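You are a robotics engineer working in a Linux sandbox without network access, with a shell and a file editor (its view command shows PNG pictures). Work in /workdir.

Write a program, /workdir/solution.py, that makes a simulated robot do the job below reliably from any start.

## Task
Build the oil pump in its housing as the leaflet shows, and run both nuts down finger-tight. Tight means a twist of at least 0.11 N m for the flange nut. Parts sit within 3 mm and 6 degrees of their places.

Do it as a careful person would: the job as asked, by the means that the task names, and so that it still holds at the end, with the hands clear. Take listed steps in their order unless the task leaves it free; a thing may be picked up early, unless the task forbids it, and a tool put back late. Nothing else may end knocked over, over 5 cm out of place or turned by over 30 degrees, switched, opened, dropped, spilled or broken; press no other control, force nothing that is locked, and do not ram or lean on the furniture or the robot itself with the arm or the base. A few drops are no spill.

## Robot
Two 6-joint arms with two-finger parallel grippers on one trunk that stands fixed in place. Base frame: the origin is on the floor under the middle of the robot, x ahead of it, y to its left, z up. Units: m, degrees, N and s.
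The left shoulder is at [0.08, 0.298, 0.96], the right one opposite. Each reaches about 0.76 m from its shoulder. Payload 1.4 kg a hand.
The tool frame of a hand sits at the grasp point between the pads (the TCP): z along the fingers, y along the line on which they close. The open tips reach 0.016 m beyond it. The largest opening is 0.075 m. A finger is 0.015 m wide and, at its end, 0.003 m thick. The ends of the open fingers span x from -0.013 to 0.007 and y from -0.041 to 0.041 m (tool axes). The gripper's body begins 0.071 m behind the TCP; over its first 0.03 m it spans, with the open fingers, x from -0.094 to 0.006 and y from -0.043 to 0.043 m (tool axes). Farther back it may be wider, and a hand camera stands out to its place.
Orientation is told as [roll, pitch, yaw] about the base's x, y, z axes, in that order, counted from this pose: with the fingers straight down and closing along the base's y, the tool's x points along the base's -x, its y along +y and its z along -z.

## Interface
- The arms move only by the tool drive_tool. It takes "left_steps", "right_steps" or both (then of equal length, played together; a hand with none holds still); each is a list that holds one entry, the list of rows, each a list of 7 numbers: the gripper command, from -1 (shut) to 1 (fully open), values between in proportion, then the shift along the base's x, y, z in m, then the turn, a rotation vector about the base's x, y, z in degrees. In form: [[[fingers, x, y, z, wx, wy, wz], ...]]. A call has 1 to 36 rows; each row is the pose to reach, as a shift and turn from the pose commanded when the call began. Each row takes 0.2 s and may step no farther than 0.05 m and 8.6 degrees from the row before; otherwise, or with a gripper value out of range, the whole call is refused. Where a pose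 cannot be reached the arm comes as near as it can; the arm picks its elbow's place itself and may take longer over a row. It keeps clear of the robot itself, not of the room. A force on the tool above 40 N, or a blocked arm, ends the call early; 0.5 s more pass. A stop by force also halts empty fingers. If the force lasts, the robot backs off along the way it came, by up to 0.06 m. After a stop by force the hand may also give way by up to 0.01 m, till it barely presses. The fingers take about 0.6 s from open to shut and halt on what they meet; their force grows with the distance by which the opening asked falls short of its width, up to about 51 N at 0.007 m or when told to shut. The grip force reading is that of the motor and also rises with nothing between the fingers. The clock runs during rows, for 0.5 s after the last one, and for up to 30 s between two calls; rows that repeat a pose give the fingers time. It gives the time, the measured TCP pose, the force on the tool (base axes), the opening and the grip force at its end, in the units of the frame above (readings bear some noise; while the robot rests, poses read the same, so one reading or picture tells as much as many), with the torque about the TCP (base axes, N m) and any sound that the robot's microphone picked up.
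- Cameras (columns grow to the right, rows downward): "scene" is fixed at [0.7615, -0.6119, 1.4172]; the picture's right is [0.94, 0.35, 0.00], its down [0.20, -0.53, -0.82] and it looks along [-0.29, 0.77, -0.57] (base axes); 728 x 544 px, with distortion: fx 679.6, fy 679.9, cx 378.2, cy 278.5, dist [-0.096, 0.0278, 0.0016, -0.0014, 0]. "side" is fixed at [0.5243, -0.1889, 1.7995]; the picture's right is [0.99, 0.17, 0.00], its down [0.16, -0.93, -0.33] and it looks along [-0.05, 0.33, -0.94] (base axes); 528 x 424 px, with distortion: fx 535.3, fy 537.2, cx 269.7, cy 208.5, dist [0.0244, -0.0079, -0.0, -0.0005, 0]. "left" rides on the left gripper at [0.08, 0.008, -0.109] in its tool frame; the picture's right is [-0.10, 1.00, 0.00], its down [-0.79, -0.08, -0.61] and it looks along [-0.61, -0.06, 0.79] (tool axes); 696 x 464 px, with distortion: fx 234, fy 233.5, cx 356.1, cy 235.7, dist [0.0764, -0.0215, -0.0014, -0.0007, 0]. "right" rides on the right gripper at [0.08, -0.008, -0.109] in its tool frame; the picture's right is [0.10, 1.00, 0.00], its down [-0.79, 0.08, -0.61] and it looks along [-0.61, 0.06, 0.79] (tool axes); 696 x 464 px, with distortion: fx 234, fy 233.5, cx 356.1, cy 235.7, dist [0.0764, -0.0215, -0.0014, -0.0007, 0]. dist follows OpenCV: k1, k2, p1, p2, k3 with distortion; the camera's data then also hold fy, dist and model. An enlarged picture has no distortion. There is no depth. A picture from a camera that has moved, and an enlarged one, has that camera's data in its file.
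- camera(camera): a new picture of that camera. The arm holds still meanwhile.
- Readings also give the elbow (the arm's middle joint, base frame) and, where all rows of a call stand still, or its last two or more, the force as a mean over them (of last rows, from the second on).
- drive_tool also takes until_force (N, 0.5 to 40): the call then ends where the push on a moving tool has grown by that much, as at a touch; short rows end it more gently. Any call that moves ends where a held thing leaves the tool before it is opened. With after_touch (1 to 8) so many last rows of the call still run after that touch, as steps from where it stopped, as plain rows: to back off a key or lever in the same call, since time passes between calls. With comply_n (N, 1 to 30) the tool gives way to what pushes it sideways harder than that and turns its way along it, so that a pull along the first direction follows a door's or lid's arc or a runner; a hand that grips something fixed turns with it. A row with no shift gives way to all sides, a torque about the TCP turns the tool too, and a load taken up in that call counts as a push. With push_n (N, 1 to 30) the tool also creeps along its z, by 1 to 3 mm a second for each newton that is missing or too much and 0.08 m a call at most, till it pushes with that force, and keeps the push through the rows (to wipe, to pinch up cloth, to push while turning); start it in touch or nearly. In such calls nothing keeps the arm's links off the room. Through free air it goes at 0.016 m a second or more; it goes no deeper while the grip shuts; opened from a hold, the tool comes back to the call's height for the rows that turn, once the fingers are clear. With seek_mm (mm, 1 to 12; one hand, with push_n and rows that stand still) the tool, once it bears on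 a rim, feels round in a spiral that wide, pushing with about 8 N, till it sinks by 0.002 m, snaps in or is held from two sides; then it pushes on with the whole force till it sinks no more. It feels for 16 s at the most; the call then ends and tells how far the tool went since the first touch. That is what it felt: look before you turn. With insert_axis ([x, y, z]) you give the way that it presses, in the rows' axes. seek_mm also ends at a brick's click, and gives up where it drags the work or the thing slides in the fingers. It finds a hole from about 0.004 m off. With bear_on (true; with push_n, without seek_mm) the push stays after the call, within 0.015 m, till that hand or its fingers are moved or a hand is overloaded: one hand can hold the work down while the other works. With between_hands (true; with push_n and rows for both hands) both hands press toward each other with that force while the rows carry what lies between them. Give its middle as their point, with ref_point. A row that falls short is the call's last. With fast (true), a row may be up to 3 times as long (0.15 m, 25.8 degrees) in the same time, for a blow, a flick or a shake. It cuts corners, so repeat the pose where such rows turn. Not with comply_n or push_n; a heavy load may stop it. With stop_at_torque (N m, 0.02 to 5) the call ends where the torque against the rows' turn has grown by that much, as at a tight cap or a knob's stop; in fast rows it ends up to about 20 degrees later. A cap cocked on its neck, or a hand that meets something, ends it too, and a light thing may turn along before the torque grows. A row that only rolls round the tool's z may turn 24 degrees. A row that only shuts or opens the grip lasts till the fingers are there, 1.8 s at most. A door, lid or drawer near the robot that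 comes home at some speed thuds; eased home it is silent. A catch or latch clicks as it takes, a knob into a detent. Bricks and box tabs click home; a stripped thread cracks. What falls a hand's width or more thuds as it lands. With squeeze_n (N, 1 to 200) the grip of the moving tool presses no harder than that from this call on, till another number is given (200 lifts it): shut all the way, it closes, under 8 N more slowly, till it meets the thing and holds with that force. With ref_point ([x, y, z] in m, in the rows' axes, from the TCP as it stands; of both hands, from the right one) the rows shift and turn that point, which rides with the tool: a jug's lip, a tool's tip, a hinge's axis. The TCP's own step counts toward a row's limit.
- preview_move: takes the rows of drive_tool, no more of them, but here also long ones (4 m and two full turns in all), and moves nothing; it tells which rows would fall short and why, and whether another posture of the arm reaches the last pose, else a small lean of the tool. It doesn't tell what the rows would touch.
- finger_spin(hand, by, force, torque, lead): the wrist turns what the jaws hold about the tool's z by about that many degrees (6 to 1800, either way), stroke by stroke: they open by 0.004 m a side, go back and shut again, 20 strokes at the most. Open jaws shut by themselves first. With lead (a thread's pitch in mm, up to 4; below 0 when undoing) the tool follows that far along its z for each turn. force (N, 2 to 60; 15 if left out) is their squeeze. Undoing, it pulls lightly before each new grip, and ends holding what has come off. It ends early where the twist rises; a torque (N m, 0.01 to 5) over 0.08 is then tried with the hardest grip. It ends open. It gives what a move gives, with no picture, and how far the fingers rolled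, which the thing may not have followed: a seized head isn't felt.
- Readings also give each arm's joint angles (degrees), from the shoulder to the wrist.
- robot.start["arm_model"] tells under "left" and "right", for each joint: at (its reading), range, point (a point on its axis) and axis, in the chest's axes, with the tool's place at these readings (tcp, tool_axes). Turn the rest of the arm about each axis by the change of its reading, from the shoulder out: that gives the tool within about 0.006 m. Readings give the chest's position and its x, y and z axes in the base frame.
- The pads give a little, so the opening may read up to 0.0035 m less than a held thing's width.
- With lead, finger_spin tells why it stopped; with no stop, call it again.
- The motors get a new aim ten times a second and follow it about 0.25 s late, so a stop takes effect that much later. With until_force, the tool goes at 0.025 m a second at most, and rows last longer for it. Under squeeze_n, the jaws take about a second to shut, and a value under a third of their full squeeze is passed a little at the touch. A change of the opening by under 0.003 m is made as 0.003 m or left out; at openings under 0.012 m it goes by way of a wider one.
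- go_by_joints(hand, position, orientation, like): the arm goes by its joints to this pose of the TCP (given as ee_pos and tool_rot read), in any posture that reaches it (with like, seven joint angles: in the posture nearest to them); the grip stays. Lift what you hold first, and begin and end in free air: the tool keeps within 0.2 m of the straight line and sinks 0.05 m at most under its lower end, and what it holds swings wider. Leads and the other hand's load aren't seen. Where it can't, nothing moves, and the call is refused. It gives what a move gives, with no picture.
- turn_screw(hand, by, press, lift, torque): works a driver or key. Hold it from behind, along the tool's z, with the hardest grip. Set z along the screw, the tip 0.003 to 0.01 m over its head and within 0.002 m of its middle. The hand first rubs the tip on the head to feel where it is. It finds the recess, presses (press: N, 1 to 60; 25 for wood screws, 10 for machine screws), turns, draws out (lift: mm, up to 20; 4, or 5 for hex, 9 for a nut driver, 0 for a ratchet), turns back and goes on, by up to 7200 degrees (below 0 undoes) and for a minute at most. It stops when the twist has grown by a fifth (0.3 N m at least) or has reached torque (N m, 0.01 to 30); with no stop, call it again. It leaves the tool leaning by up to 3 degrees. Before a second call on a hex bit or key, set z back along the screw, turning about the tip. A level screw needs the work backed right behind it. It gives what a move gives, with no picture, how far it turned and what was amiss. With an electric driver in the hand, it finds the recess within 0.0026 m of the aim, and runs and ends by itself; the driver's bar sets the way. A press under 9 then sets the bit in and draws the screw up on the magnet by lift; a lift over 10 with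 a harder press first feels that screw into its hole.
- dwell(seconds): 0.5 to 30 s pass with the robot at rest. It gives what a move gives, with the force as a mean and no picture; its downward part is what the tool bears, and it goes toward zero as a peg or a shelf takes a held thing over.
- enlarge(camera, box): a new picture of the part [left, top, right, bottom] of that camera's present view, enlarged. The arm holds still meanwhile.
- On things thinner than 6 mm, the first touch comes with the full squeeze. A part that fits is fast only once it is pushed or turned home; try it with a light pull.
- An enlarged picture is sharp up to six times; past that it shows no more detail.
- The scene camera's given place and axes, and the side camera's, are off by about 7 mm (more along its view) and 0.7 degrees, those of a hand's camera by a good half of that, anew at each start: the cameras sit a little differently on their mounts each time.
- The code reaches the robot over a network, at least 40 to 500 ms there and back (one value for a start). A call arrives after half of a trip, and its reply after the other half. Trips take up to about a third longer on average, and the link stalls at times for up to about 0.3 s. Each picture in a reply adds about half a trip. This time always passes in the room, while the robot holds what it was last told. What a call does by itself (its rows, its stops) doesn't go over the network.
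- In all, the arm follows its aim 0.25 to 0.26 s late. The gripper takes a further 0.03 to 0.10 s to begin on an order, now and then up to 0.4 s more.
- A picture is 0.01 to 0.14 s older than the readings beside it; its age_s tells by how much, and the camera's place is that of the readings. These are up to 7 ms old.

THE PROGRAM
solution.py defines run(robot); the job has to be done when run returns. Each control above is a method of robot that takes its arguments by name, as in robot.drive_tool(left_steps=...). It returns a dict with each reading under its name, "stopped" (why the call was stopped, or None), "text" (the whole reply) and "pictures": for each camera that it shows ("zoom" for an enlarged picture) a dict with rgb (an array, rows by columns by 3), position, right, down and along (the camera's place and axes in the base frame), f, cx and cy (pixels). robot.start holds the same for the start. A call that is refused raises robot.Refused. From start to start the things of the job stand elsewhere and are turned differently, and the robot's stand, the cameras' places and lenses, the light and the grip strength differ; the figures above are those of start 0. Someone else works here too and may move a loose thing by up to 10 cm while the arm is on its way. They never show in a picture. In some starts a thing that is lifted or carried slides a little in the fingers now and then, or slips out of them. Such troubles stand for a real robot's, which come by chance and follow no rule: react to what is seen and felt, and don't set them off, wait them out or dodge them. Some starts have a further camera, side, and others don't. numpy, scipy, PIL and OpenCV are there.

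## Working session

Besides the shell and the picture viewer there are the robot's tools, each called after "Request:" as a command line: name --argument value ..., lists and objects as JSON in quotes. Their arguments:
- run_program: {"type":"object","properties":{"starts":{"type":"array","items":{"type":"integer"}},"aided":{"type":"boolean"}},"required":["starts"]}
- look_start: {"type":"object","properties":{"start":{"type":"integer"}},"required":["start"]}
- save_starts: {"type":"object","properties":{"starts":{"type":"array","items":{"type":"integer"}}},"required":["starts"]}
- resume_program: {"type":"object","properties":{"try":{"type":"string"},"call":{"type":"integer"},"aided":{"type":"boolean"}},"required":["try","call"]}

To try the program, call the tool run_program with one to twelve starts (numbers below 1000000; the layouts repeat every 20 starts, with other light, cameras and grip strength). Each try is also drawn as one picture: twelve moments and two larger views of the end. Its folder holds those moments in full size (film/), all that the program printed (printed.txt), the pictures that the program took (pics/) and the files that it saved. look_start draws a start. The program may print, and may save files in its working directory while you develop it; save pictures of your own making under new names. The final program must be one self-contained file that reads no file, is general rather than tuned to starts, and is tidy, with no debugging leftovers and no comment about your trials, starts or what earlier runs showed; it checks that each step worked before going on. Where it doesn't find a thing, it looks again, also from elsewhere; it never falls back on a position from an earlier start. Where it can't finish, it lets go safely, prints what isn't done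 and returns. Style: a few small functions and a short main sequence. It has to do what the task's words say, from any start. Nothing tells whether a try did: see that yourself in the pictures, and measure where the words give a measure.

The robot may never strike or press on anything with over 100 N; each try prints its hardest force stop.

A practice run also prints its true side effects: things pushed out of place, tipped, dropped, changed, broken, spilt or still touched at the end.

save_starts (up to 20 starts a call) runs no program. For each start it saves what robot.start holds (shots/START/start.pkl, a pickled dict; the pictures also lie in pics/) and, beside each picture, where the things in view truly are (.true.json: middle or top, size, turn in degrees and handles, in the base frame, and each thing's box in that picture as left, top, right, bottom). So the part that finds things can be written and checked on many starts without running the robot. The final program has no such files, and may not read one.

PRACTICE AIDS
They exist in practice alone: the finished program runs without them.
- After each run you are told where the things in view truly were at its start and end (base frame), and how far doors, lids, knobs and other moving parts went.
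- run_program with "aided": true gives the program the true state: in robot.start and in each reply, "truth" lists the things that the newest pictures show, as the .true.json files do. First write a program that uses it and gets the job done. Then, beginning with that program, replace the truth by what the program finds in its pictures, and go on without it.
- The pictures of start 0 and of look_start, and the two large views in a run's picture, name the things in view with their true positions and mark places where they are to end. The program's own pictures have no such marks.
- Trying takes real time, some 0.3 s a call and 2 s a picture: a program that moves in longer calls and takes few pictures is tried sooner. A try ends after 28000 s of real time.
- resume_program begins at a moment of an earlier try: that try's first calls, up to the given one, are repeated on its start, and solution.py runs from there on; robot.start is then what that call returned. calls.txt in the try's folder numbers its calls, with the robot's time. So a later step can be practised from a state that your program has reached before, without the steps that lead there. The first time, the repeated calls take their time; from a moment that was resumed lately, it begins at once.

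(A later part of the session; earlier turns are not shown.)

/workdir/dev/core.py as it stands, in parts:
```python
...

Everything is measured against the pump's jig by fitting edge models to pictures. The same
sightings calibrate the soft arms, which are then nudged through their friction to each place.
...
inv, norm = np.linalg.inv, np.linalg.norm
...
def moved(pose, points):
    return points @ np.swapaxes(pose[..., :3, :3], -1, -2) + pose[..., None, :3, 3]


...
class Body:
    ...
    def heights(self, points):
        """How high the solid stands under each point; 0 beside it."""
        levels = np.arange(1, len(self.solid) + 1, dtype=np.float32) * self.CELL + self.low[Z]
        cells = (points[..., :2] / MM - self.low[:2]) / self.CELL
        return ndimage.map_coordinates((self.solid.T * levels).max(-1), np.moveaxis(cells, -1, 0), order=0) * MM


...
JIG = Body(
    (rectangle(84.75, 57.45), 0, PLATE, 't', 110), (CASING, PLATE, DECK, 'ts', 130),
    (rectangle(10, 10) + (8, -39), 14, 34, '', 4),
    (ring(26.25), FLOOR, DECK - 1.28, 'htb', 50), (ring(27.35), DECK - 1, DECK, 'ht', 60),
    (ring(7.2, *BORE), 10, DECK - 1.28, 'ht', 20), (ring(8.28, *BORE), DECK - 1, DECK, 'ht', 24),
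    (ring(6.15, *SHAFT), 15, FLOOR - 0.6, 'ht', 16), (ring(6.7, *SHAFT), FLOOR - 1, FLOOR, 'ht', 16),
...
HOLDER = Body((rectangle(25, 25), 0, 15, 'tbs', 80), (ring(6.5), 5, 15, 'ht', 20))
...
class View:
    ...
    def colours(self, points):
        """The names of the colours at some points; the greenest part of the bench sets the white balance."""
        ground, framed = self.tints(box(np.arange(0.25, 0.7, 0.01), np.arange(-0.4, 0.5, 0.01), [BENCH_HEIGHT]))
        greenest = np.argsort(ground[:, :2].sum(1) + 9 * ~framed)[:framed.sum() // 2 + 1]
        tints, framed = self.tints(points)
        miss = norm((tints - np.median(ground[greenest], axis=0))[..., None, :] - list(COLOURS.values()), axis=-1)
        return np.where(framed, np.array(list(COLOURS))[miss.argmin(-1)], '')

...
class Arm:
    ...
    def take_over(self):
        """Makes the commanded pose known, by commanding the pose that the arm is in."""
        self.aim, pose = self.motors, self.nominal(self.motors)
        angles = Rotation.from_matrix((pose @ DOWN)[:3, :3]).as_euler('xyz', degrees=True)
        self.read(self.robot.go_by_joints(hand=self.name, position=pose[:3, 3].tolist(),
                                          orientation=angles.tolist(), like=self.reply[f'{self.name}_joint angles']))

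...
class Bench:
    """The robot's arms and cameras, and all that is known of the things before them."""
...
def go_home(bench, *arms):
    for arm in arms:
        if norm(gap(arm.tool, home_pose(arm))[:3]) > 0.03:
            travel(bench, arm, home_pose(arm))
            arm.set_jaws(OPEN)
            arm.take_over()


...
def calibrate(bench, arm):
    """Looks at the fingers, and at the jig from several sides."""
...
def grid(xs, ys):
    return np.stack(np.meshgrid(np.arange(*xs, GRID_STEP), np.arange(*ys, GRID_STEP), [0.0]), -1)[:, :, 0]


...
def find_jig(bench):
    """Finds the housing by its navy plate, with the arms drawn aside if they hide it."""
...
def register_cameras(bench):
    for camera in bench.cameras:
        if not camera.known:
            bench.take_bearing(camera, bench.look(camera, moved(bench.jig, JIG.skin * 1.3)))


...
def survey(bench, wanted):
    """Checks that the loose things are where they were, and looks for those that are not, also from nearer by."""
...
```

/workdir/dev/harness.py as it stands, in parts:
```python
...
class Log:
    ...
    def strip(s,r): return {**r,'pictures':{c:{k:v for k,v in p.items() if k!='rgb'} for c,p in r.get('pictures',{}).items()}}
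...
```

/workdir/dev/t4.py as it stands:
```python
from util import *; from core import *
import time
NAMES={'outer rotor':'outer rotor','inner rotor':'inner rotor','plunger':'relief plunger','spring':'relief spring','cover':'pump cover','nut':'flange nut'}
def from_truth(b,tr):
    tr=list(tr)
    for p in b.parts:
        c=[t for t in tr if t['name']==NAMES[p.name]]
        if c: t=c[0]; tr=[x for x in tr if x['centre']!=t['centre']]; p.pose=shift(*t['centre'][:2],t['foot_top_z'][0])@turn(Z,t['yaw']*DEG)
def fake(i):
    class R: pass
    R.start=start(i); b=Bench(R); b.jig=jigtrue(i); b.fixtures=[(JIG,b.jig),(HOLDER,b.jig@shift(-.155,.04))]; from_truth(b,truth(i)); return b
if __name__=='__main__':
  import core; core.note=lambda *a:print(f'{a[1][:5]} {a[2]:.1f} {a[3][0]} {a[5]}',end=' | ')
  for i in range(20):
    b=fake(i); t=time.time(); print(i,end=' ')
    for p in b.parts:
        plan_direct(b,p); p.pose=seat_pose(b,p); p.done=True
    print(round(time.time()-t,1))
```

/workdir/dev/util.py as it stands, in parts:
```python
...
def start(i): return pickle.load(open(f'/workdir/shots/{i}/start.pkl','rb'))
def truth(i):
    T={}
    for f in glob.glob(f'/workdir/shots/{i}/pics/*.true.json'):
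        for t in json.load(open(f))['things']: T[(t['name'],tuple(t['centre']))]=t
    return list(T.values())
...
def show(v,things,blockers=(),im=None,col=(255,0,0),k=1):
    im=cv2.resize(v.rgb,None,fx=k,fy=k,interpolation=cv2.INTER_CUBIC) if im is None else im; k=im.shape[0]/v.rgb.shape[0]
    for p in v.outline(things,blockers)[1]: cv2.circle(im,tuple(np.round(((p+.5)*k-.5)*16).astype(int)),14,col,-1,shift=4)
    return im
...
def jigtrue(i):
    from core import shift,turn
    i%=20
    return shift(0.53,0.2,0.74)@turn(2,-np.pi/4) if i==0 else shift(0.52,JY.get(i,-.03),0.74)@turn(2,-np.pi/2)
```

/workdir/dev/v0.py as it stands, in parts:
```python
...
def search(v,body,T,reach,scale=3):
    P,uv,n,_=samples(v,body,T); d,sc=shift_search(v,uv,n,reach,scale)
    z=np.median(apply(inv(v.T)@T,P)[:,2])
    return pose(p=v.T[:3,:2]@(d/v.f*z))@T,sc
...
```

Request:
run_program --starts '[0,1,2,3,6,8,14,18]' --aided true

```text
start 0: the program ran to its end; ended at 192 s after 142 calls; force stops 0; side effects: none; picture: runs/013_start0/film.png
truly, at the start (base frame, m): outer rotor middle [0.551, 0.341, 0.75], turned 132.0 degrees; inner rotor middle [0.457, 0.005, 0.774], turned -114.0 degrees; relief plunger middle [0.368, 0.198, 0.75], turned 29.0 degrees; relief spring middle [0.385, 0.444, 0.751], turned -139.0 degrees; pump cover middle [0.679, 0.012, 0.752], turned 45.0 degrees; flange nut middle [0.62, 0.153, 0.745], turned -19.0 degrees; flange nut middle [0.529, 0.1, 0.745], turned -14.0 degrees
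truly, at the end (base frame, m): outer rotor middle [0.551, 0.341, 0.75], turned 132.0 degrees; inner rotor middle [0.457, 0.005, 0.774], turned -114.0 degrees; relief plunger middle [0.368, 0.198, 0.75], turned 29.0 degrees; relief spring middle [0.385, 0.444, 0.751], turned -139.0 degrees; pump cover middle [0.679, 0.012, 0.752], turned 45.0 degrees; flange nut middle [0.62, 0.153, 0.745], turned -19.0 degrees; flange nut middle [0.529, 0.1, 0.745], turned -14.0 degrees

start 1: the program ran to its end; ended at 265 s after 171 calls; force stops 0; side effects: none; picture: runs/013_start1/film.png
truly, at the start (base frame, m): outer rotor middle [0.411, 0.26, 0.75], turned 93.0 degrees; inner rotor middle [0.464, -0.094, 0.782], turned 129.0 degrees; relief plunger middle [0.526, 0.202, 0.75], turned -106.0 degrees; relief spring middle [0.473, 0.065, 0.751], turned 155.0 degrees; pump cover middle [0.493, -0.204, 0.752], turned -98.0 degrees; flange nut middle [0.654, -0.085, 0.745], turned -40.0 degrees; flange nut middle [0.442, 0.02, 0.745], turned 32.0 degrees; panel cover middle [0.49, -0.47, 0.768], turned -90.0 degrees; fan relay middle [0.63, -0.444, 0.764], turned -90.0 degrees; fan relay middle [0.63, -0.392, 0.764], turned -90.0 degrees; pump relay middle [0.63, -0.496, 0.764], turned -90.0 degrees; horn relay middle [0.63, -0.548, 0.764], turned -90.0 degrees
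truly, at the end (base frame, m): outer rotor middle [0.411, 0.26, 0.75], turned 93.0 degrees; inner rotor middle [0.464, -0.094, 0.782], turned 129.0 degrees; relief plunger middle [0.526, 0.202, 0.75], turned -106.0 degrees; relief spring middle [0.473, 0.065, 0.751], turned 155.0 degrees; pump cover middle [0.493, -0.204, 0.752], turned -98.0 degrees; flange nut middle [0.654, -0.085, 0.745], turned -40.0 degrees; flange nut middle [0.442, 0.02, 0.745], turned 32.0 degrees; panel cover middle [0.49, -0.47, 0.768], turned -90.0 degrees; fan relay middle [0.63, -0.444, 0.764], turned -90.0 degrees; fan relay middle [0.63, -0.392, 0.764], turned -90.0 degrees; pump relay middle [0.63, -0.496, 0.764], turned -90.0 degrees; horn relay middle [0.63, -0.548, 0.764], turned -90.0 degrees

start 2: the program ran to its end; ended at 171 s after 120 calls; force stops 0; side effects: none; picture: runs/013_start2/film.png
truly, at the start (base frame, m): outer rotor middle [0.466, 0.297, 0.75], turned -8.0 degrees; inner rotor middle [0.667, -0.154, 0.774], turned -99.0 degrees; relief plunger middle [0.349, 0.234, 0.75], turned -141.0 degrees; relief spring middle [0.422, 0.015, 0.751], turned -177.0 degrees; pump cover middle [0.486, -0.189, 0.752], turned -45.0 degrees; flange nut middle [0.432, -0.092, 0.745], turned -58.0 degrees; flange nut middle [0.672, -0.068, 0.745], turned -92.0 degrees; panel cover middle [0.49, -0.47, 0.768], turned -90.0 degrees; fan relay middle [0.63, -0.444, 0.764], turned -90.0 degrees; fan relay middle [0.63, -0.392, 0.764], turned -90.0 degrees; pump relay middle [0.63, -0.496, 0.764], turned -90.0 degrees; horn relay middle [0.63, -0.548, 0.764], turned -90.0 degrees
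truly, at the end (base frame, m): outer rotor middle [0.466, 0.297, 0.75], turned -8.0 degrees; inner rotor middle [0.667, -0.154, 0.774], turned -99.0 degrees; relief plunger middle [0.349, 0.234, 0.75], turned -141.0 degrees; relief spring middle [0.422, 0.015, 0.751], turned -177.0 degrees; pump cover middle [0.486, -0.189, 0.752], turned -45.0 degrees; flange nut middle [0.432, -0.092, 0.745], turned -58.0 degrees; flange nut middle [0.672, -0.068, 0.745], turned -92.0 degrees; panel cover middle [0.49, -0.47, 0.768], turned -90.0 degrees; fan relay middle [0.63, -0.392, 0.764], turned -90.0 degrees; fan relay middle [0.63, -0.444, 0.764], turned -90.0 degrees; pump relay middle [0.63, -0.496, 0.764], turned -90.0 degrees; horn relay middle [0.63, -0.548, 0.764], turned -90.0 degrees

start 3: the program ran to its end; ended at 209 s after 169 calls; force stops 0; side effects: none; picture: runs/013_start3/film.png
truly, at the start (base frame, m): outer rotor middle [0.394, 0.102, 0.75], turned 150.0 degrees; inner rotor middle [0.526, -0.206, 0.782], turned -60.0 degrees; relief plunger middle [0.461, 0.132, 0.75], turned -176.0 degrees; relief spring middle [0.642, -0.037, 0.751], turned 147.0 degrees; pump cover middle [0.479, -0.378, 0.752], turned -74.0 degrees; flange nut middle [0.351, -0.12, 0.745], turned -15.0 degrees; flange nut middle [0.51, -0.009, 0.745], turned 114.0 degrees
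truly, at the end (base frame, m): outer rotor middle [0.394, 0.102, 0.75], turned 150.0 degrees; inner rotor middle [0.526, -0.206, 0.782], turned -60.0 degrees; relief plunger middle [0.461, 0.132, 0.75], turned -176.0 degrees; relief spring middle [0.642, -0.037, 0.751], turned 147.0 degrees; pump cover middle [0.479, -0.378, 0.752], turned -74.0 degrees; flange nut middle [0.351, -0.12, 0.745], turned -15.0 degrees; flange nut middle [0.51, -0.009, 0.745], turned 114.0 degrees; panel cover middle [0.49, -0.57, 0.768], turned -90.0 degrees; fan relay middle [0.63, -0.492, 0.764], turned -90.0 degrees; fan relay middle [0.63, -0.544, 0.764], turned -90.0 degrees; pump relay middle [0.63, -0.596, 0.764], turned -90.0 degrees; horn relay middle [0.63, -0.648, 0.764], turned -90.0 degrees

start 6: the program ran to its end; ended at 221 s after 140 calls; force stops 0; side effects: none; picture: runs/013_start6/film.png
truly, at the start (base frame, m): outer rotor middle [0.581, -0.236, 0.75], turned -61.0 degrees; inner rotor middle [0.519, 0.189, 0.774], turned -170.0 degrees; relief plunger middle [0.437, -0.033, 0.75], turned 127.0 degrees; relief spring middle [0.4, 0.018, 0.751], turned 89.0 degrees; pump cover middle [0.4, -0.155, 0.752], turned 147.0 degrees; flange nut middle [0.556, -0.391, 0.745], turned 20.0 degrees; flange nut middle [0.516, -0.181, 0.745], turned 11.0 degrees; panel cover middle [0.49, -0.52, 0.768], turned -90.0 degrees; fan relay middle [0.63, -0.442, 0.764], turned -90.0 degrees
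truly, at the end (base frame, m): outer rotor middle [0.581, -0.236, 0.75], turned -61.0 degrees; inner rotor middle [0.519, 0.189, 0.774], turned -170.0 degrees; relief plunger middle [0.437, -0.033, 0.75], turned 127.0 degrees; relief spring middle [0.4, 0.018, 0.751], turned 89.0 degrees; pump cover middle [0.4, -0.155, 0.752], turned 147.0 degrees; flange nut middle [0.556, -0.391, 0.745], turned 20.0 degrees; flange nut middle [0.516, -0.181, 0.745], turned 11.0 degrees; panel cover middle [0.49, -0.52, 0.768], turned -90.0 degrees; fan relay middle [0.63, -0.442, 0.764], turned -90.0 degrees; fan relay middle [0.63, -0.494, 0.764], turned -90.0 degrees; pump relay middle [0.63, -0.546, 0.764], turned -90.0 degrees; horn relay middle [0.63, -0.598, 0.764], turned -90.0 degrees

start 8: the program ran to its end; ended at 140 s after 107 calls; force stops 0; side effects: none; picture: runs/013_start8/film.png
truly, at the start (base frame, m): outer rotor middle [0.358, 0.14, 0.75], turned -106.0 degrees; inner rotor middle [0.669, -0.093, 0.774], turned -99.0 degrees; relief plunger middle [0.502, 0.146, 0.75], turned 104.0 degrees; relief spring middle [0.602, 0.022, 0.751], turned -113.0 degrees; pump cover middle [0.348, 0.024, 0.752], turned -50.0 degrees; flange nut middle [0.642, -0.157, 0.745], turned 82.0 degrees; flange nut middle [0.453, -0.034, 0.745], turned -123.0 degrees; panel cover middle [0.49, -0.47, 0.768], turned -90.0 degrees; fan relay middle [0.63, -0.444, 0.764], turned -90.0 degrees; fan relay middle [0.63, -0.392, 0.764], turned -90.0 degrees; pump relay middle [0.63, -0.496, 0.764], turned -90.0 degrees; horn relay middle [0.63, -0.548, 0.764], turned -90.0 degrees
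truly, at the end (base frame, m): outer rotor middle [0.358, 0.14, 0.75], turned -106.0 degrees; inner rotor middle [0.669, -0.093, 0.774], turned -99.0 degrees; relief plunger middle [0.502, 0.146, 0.75], turned 104.0 degrees; relief spring middle [0.602, 0.022, 0.751], turned -113.0 degrees; pump cover middle [0.348, 0.024, 0.752], turned -50.0 degrees; flange nut middle [0.642, -0.157, 0.745], turned 82.0 degrees; flange nut middle [0.453, -0.034, 0.745], turned -123.0 degrees; panel cover middle [0.49, -0.47, 0.768], turned -90.0 degrees; fan relay middle [0.63, -0.392, 0.764], turned -90.0 degrees; fan relay middle [0.63, -0.444, 0.764], turned -90.0 degrees; pump relay middle [0.63, -0.496, 0.764], turned -90.0 degrees; horn relay middle [0.63, -0.548, 0.764], turned -90.0 degrees

start 14: the program ran to its end; ended at 158 s after 118 calls; force stops 0; side effects: none; picture: runs/013_start14/film.png
truly, at the start (base frame, m): outer rotor middle [0.642, -0.073, 0.75], turned -111.0 degrees; inner rotor middle [0.474, 0.153, 0.753], turned -89.0 degrees; relief plunger middle [0.564, 0.196, 0.75], turned -156.0 degrees; relief spring middle [0.671, 0.027, 0.751], turned 116.0 degrees; pump cover middle [0.416, 0.043, 0.752], turned 76.0 degrees; flange nut middle [0.526, -0.233, 0.745], turned 8.0 degrees; flange nut middle [0.405, -0.3, 0.745], turned -98.0 degrees; panel cover middle [0.49, -0.47, 0.768], turned -90.0 degrees; pump relay middle [0.63, -0.496, 0.764], turned -90.0 degrees; fan relay middle [0.63, -0.444, 0.764], turned -90.0 degrees; horn relay middle [0.63, -0.548, 0.764], turned -90.0 degrees; fan relay middle [0.63, -0.392, 0.764], turned -90.0 degrees
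truly, at the end (base frame, m): outer rotor middle [0.642, -0.073, 0.75], turned -111.0 degrees; inner rotor middle [0.474, 0.153, 0.753], turned -89.0 degrees; relief plunger middle [0.564, 0.196, 0.75], turned -156.0 degrees; relief spring middle [0.671, 0.027, 0.751], turned 116.0 degrees; pump cover middle [0.416, 0.043, 0.752], turned 76.0 degrees; flange nut middle [0.526, -0.233, 0.745], turned 8.0 degrees; flange nut middle [0.405, -0.3, 0.745], turned -98.0 degrees; panel cover middle [0.49, -0.47, 0.768], turned -90.0 degrees; fan relay middle [0.63, -0.444, 0.764], turned -90.0 degrees; fan relay middle [0.63, -0.392, 0.764], turned -90.0 degrees; pump relay middle [0.63, -0.496, 0.764], turned -90.0 degrees; horn relay middle [0.63, -0.548, 0.764], turned -90.0 degrees

start 18: the program ran to its end; ended at 242 s after 135 calls; force stops 0; side effects: none; picture: runs/013_start18/film.png
truly, at the start (base frame, m): outer rotor middle [0.628, 0.018, 0.75], turned 119.0 degrees; inner rotor middle [0.387, 0.196, 0.774], turned -36.0 degrees; relief plunger middle [0.449, 0.116, 0.75], turned -53.0 degrees; relief spring middle [0.455, -0.005, 0.751], turned 22.0 degrees; pump cover middle [0.46, -0.186, 0.752], turned 106.0 degrees; flange nut middle [0.443, 0.065, 0.745], turned 76.0 degrees; flange nut middle [0.406, 0.096, 0.745], turned 159.0 degrees; panel cover middle [0.49, -0.47, 0.768], turned -90.0 degrees
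truly, at the end (base frame, m): outer rotor middle [0.628, 0.018, 0.75], turned 119.0 degrees; inner rotor middle [0.387, 0.196, 0.774], turned -36.0 degrees; relief plunger middle [0.449, 0.116, 0.75], turned -53.0 degrees; relief spring middle [0.455, -0.005, 0.751], turned 22.0 degrees; pump cover middle [0.46, -0.186, 0.752], turned 106.0 degrees; flange nut middle [0.443, 0.065, 0.745], turned 76.0 degrees; flange nut middle [0.406, 0.096, 0.745], turned 159.0 degrees; panel cover middle [0.49, -0.47, 0.768], turned -90.0 degrees; fan relay middle [0.63, -0.392, 0.764], turned -90.0 degrees; fan relay middle [0.63, -0.444, 0.764], turned -90.0 degrees; pump relay middle [0.63, -0.496, 0.764], turned -90.0 degrees; horn relay middle [0.63, -0.548, 0.764], turned -90.0 degrees
```

```bash
cd /workdir/dev; cat > chk.py <<'E'
from t4 import *
import sys,re,harness
for d in sorted(glob.glob(f'/workdir/runs/{sys.argv[1]}_*')):
    i=int(d.split('start')[1]); J=inv(jigtrue(i)); T=truth(i%20); print(d[-11:],end='')
    for l in open(d+'/log.txt'):
        m=re.search(r'AT ([a-z ]+) (None|\[.*\])',l)
        if 'gone' in l or 'NOSIDE' in l: print(' <'+l.split('] ')[1].strip()+'>',end='')
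        if not m: continue
        n,c=m.group(1),eval(m.group(2))
        if n=='outer rotor': print('\n   ',end='')
        if c is None: print(n[:5],'NONE',end=' | '); continue
        if n=='holder': print(c[:2],end=''); continue
        print(n[:5],min(norm((J@[*t['centre'],1])[:3]*1e3-c) for t in T if t['name']==harness.NAMES[n]).round(1),end=' | ')
    print()
E
python chk.py 013; grep -h -E "spots|recog" ../runs/013_start3/log.txt | head -42 | cut -c1-120
```

```text
/013_start0
   outer 4.6 | inner 4.4 | plung 4.6 | sprin 4.9 | cover 5.0 | first 4.9 | secon 5.4 | holde NONE | 
   outer 4.6 | inner 4.4 | plung 4.6 | sprin 4.9 | cover 5.0 | first 4.9 | secon 5.4 | holde NONE | 
   outer 4.6 | inner 4.4 | plung 4.6 | sprin 4.9 | cover 5.0 | first 4.9 | secon 5.4 | holde NONE |  <NOSIDE>
   outer 4.7 | inner 4.3 | plung 4.6 | sprin 4.9 | cover 5.7 | first 4.8 | secon 4.8 | holde NONE | 
   outer 4.7 | inner 4.3 | plung 4.6 | sprin 4.9 | cover 5.7 | first 4.8 | secon 4.8 | holde NONE | 
   outer 4.7 | inner 4.3 | plung 4.6 | sprin 4.9 | cover 5.7 | first 4.8 | secon 4.8 | holde NONE | 
/013_start1
   outer 0.6 | inner NONE | plung 0.3 | sprin 0.4 | cover 1.8 | first 1.3 | secon 0.8 | [361.1, 107.6]
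   outer 0.6 | inner NONE | plung 0.3 | sprin 0.4 | cover 1.8 | first 1.3 | secon 0.8 | [361.1, 107.6]
   outer 0.6 | inner NONE | plung 0.3 | sprin 0.4 | cover 1.8 | first 1.3 | secon 0.8 | [361.1, 107.6] <NOSIDE>
   outer 0.6 | inner NONE | plung 0.3 | sprin 0.3 | cover 2.0 | first 1.0 | secon 0.9 | holde NONE | 
   outer 0.6 | inner NONE | plung 0.3 | sprin 0.3 | cover 2.0 | first 1.0 | secon 0.9 | holde NONE | 
   outer 0.6 | inner NONE | plung 0.3 | sprin 0.3 | cover 2.0 | first 1.0 | secon 0.9 | holde NONE | 
013_start14
   outer 0.5 | inner 1.4 | plung 2.8 | sprin 0.4 | cover 0.6 | first 11.4 | secon 12.3 | holde NONE |  <gone first nut> <gone second nut>
   outer 0.5 | inner 1.4 | plung 2.8 | sprin 0.4 | cover 0.6 | first 4.0 | secon 4.0 | [-151.4, 40.8] <NOSIDE>
   outer 2.8 | inner 1.4 | plung 1.2 | sprin 0.1 | cover 0.6 | first 9.4 | secon 9.9 | holde NONE |  <gone first nut>
   outer 2.8 | inner 1.4 | plung 1.2 | sprin 0.1 | cover 0.6 | first 4.0 | secon 9.9 | [-151.5, 40.7]
013_start18
   outer 0.9 | inner NONE | plung 0.4 | sprin 0.5 | cover 0.9 | first 0.7 | secon 1.4 | [-149.5, 38.7]
   outer 0.9 | inner 0.7 | plung 0.4 | sprin 0.5 | cover 0.9 | first 0.7 | secon 1.4 | [-149.5, 38.7] <NOSIDE>
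   outer 0.9 | inner NONE | plung 0.4 | sprin 2.3 | cover 0.9 | first 19.0 | secon 2.1 | holde NONE |  <gone first nut>
   outer 0.9 | inner 0.8 | plung 0.4 | sprin 2.3 | cover 0.9 | first 4.8 | secon 2.1 | [-147.8, 43.1]
/013_start2
   outer 0.2 | inner 0.7 | plung 0.9 | sprin 0.4 | cover NONE | first 0.5 | secon 0.6 | [-150.9, 41.0]
   outer 0.2 | inner 0.7 | plung 0.9 | sprin 0.4 | cover 0.9 | first 0.5 | secon 0.6 | [-150.9, 41.0] <NOSIDE>
   outer 0.4 | inner 1.0 | plung 2.6 | sprin 0.4 | cover NONE | first 0.5 | secon 3.1 | holde NONE | 
   outer 0.4 | inner 1.0 | plung 2.6 | sprin 0.4 | cover 0.9 | first 0.5 | secon 3.1 | [-152.1, 42.3]
/013_start3
   outer 1.2 | inner NONE | plung 0.5 | sprin 0.9 | cover 0.9 | first NONE | secon 1.6 | holde NONE | 
   outer 1.2 | inner NONE | plung 0.5 | sprin 0.9 | cover 0.9 | first 2.7 | secon 1.6 | holde NONE | 
   outer 1.2 | inner NONE | plung 0.5 | sprin 0.9 | cover 0.9 | first 2.7 | secon 1.6 | holde NONE |  <NOSIDE>
   outer 1.3 | inner NONE | plung 0.5 | sprin 1.0 | cover 0.7 | first 1.4 | secon 2.5 | holde NONE | 
   outer 1.3 | inner NONE | plung 0.5 | sprin 1.0 | cover 0.7 | first 1.4 | secon 2.5 | holde NONE | 
   outer 1.3 | inner NONE | plung 0.5 | sprin 1.0 | cover 0.7 | first 1.4 | secon 2.5 | holde NONE | 
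/013_start6
   outer 1.8 | inner 0.8 | plung 0.4 | sprin 0.5 | cover 0.2 | first 0.7 | secon 0.7 | holde NONE | 
   outer 1.8 | inner 0.8 | plung 0.4 | sprin 0.5 | cover 0.2 | first 0.7 | secon 0.7 | holde NONE | 
   outer 1.8 | inner 0.8 | plung 0.4 | sprin 0.5 | cover 0.2 | first 0.7 | secon 0.7 | holde NONE |  <NOSIDE>
   outer 1.6 | inner 0.7 | plung 0.3 | sprin 0.9 | cover 0.8 | first 2.0 | secon 2.9 | holde NONE | 
   outer 1.6 | inner 0.7 | plung 0.3 | sprin 0.9 | cover 0.8 | first 2.0 | secon 2.9 | holde NONE | 
   outer 1.6 | inner 0.7 | plung 0.3 | sprin 0.9 | cover 0.8 | first 2.0 | secon 2.9 | holde NONE | 
/013_start8
   outer 0.4 | inner 1.3 | plung 0.9 | sprin 0.8 | cover 0.2 | first 1.7 | secon 1.0 | [-152.6, 31.9] <NOSIDE>
   outer 6.4 | inner 2.1 | plung 1.0 | sprin 1.2 | cover 0.3 | first 2.3 | secon 1.0 | holde NONE | 
   outer 6.4 | inner 2.1 | plung 1.0 | sprin 1.2 | cover 0.3 | first 2.3 | secon 1.0 | holde NONE | 
   outer 6.4 | inner 2.1 | plung 1.0 | sprin 1.2 | cover 0.3 | first 2.3 | secon 1.0 | [-150.8, 41.0]
[3 2] spots navy [0.3, 0.16]
[3 2] recognise 107 [0.8] [[514.0, -135.0, 740.0]]
[43 82] spots wood [1.99, 1.65]
[45 82] recognise 36 [0.53, 0.4] [[624.0, -531.0, 740.0], [616.0, -513.0, 740.0]]
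[47 82] recognise 36 [0.69, 0.4] [[556.0, 15.0, 740.0], [555.0, 14.0, 740.0]]
[47 82] spots dark [3.48, 2.96, 2.8, 2.69, 2.69, 2.63, 2.62, 2.09]
[49 82] recognise 28 [0.87, 0.88] [[390.0, 99.0, 740.0], [389.0, 99.0, 740.0]]
[49 82] spots steel [3.28, 1.57, 0.25, 0.18, 0.12]
[51 82] recognise 64 [0.94, 0.91] [[471.0, -382.0, 740.0], [470.0, -382.0, 740.0]]
[51 82] recognise 40 [0.35, 0.31] [[478.0, -397.0, 753.0], [469.0, -403.0, 753.0]]
[53 82] recognise 40 [0.25, 0.38] [[372.0, 105.0, 753.0], [369.0, 101.0, 753.0]]
[55 82] recognise 40 [0.36, 0.2] [[559.0, -14.0, 740.0], [541.0, 41.0, 740.0]]
[57 82] recognise 40 [0.5, 0.44] [[637.0, -484.0, 753.0], [610.0, -467.0, 753.0]]
[57 82] spots blue [1.64]
[59 82] recognise 12 [0.8, 0.82] [[637.0, -41.0, 740.0], [636.0, -43.0, 740.0]]
[59 82] spots yellow [3.54, 2.47, 1.71, 1.71, 1.52, 1.31, 1.28, 1.02]
[61 82] recognise 10 [0.99, 0.94] [[345.0, -122.0, 740.0], [345.0, -123.0, 740.0]]
[61 82] recognise 12 [0.36, 0.36] [[342.0, -132.0, 740.0], [355.0, -128.0, 740.0]]
[63 82] recognise 10 [0.42, 0.48] [[463.0, 139.0, 740.0], [456.0, 129.0, 740.0]]
[63 82] recognise 12 [0.88, 0.95] [[458.0, 128.0, 740.0], [457.0, 128.0, 740.0]]
[65 82] recognise 10 [0.32, 0.28] [[609.0, -499.0, 740.0], [607.0, -510.0, 740.0]]
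[67 82] recognise 10 [0.25, 0.12] [[573.0, -10.0, 740.0], [573.0, -4.0, 740.0]]
[69 82] recognise 10 [0.32, 0.3] [[607.0, -476.0, 740.0], [603.0, -478.0, 740.0]]
[70 82] recognise 10 [0.21] [[552.0, 18.0, 740.0]]
[76 113] spots wood [3.39, 1.72]
[78 113] recognise 36 [0.39, 0.38] [[556.0, 14.0, 740.0], [555.0, 14.0, 740.0]]
[80 113] recognise 36 [0.52, 0.51] [[624.0, -530.0, 740.0], [617.0, -511.0, 740.0]]
[80 113] spots dark [2.81, 2.16, 2.14, 2.01, 1.78, 1.62, 0.77, 0.69]
[80 113] spots steel [2.8, 2.44, 0.29, 0.11]
[82 113] recognise 40 [0.28, 0.3] [[489.0, -325.0, 753.0], [448.0, -318.0, 753.0]]
[84 113] recognise 40 [0.3, 0.22] [[374.0, 94.0, 753.0], [375.0, 95.0, 753.0]]
[86 113] recognise 40 [0.23, 0.3] [[635.0, -454.0, 753.0], [636.0, -475.0, 753.0]]
[86 113] spots blue [2.95, 0.14]
[86 113] spots yellow [3.71, 2.74, 2.42, 1.77, 1.66, 1.59, 1.48, 0.84]
[88 113] recognise 10 [0.99, 0.96] [[505.0, -12.0, 740.0], [504.0, -13.0, 740.0]]
[94 131] spots wood [3.6, 2.34]
[96 131] recognise 36 [0.47, 0.38] [[555.0, 14.0, 740.0], [555.0, 14.0, 740.0]]
[98 131] recognise 36 [0.53, 0.42] [[624.0, -531.0, 740.0], [616.0, -513.0, 740.0]]
[98 131] spots dark [2.87, 1.79, 1.31, 1.17, 1.08, 1.01, 0.83, 0.73]
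[98 131] spots steel [3.1, 2.77, 0.28, 0.18, 0.12]
[100 131] recognise 40 [0.24, 0.28] [[435.0, -331.0, 753.0], [488.0, -322.0, 753.0]]
[102 131] recognise 40 [0.37, 0.17] [[525.0, -465.0, 753.0], [509.0, -507.0, 753.0]]
```

```bash
cd /workdir/dev; cat > replay.py <<'E'
from t4 import *
import core,harness
class End(Exception): pass
def calls(run):
    f=open(f'/workdir/runs/{run}/calls.pkl','rb'); C=[]
    try:
        while 1: C.append(pickle.load(f))
    except EOFError: return C
class Replay:
    class Refused(Exception): pass
    def __init__(s,run,stop=1e9):
        s.C=calls(run); R=f'/workdir/runs/{run}/pics/'; s.n=0; s.stop=stop
        pics=sorted([f for f in glob.glob(R+'*.png') if '/000_' not in f],key=lambda f:int(f.split('/')[-1].split('_')[0])); s.pics=dict(zip([i for i,c in enumerate(s.C) if c[0] in('camera','enlarge')],pics))
        s.start=s.C[0][2]
        for c,p in s.start['pictures'].items(): p['rgb']=np.array(Image.open(R+f'000_{c}.png').convert('RGB'))
    def reply(s,n):
        r=s.C[n][2]
        return {**r,'pictures':{c:{**p,'rgb':np.array(Image.open(s.pics[n]).convert('RGB'))} for c,p in r['pictures'].items()}}
    def __getattr__(s,name):
        def call(**k):
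            s.n+=1
            if s.n>s.stop or s.n>=len(s.C) or s.C[s.n][0]!=name: raise End(s.n)
            return s.reply(s.n)
        return call
E
cat > t7.py <<'E'
from replay import *
core.note=lambda *a:0; D={}; rec=core.recognise; fm=core.find_missing; core.audit=lambda b:0
for i in (0,1,2,3,6,8,14,18):
    b=Bench(Replay(f'013_start{i}')); D[i]=d=dict(wide=[],hold=[])
    def f(b,views): d['wide'].append(views); d['jig']=b.jig; fm(b,views); raise End
    def r(b,views,body,g):
        o=rec(b,views,body,g)
        if body is HOLDER and norm((inv(b.jig)@o[1])[:2,3]-(-.15,.04))<.02: d['hold'].append((views,o[1]))
        return o
    core.find_missing=f; core.recognise=r
    try:
        for a in b.arms: a.take_over()
        find_jig(b); register_cameras(b)
        for a in b.arms: go_home(b,a)
        for a in b.arms: calibrate(b,a)
        survey(b,b.parts[0])
    except End: pass
    for v in sum(d['wide'],[])+[v for h in d['hold'] for v in h[0]]: v.cache={}
pickle.dump(D,open('sv.pkl','wb'))
E
python t7.py; cat > t8.py <<'E'
from t4 import *
D=pickle.load(open('sv.pkl','rb')); ims=[]
for i in (1,3,18):
    d=D[i]; fl=moved(d['jig'],grid((-0.48, 0.38), (-0.36, 0.19))); fl[...,2]+=JIG.heights(moved(inv(d['jig']),fl))+.008
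    pal=dict(bench=(0,90,0),navy=(0,0,120),blue=(0,100,255),dark=(90,60,60),steel=(220,220,220),wood=(200,100,0),yellow=(255,255,0)); pal['']=(0,0,0)
    for v in d['wide'][0]:
        c=v.colours(fl); im=np.zeros(c.shape+(3,),np.uint8)
        for k in pal: im[c==k]=pal[k]
        ims.append(im[::-1])
for i in (3,6): 
    for v in D[i]['hold'][0][0]: ims.append(show(v,[(HOLDER,D[i]['hold'][0][1])]))
import util; util.grid(ims,4,'a.png',(450,290))
E
python t8.py
```

```text
(no output)
```

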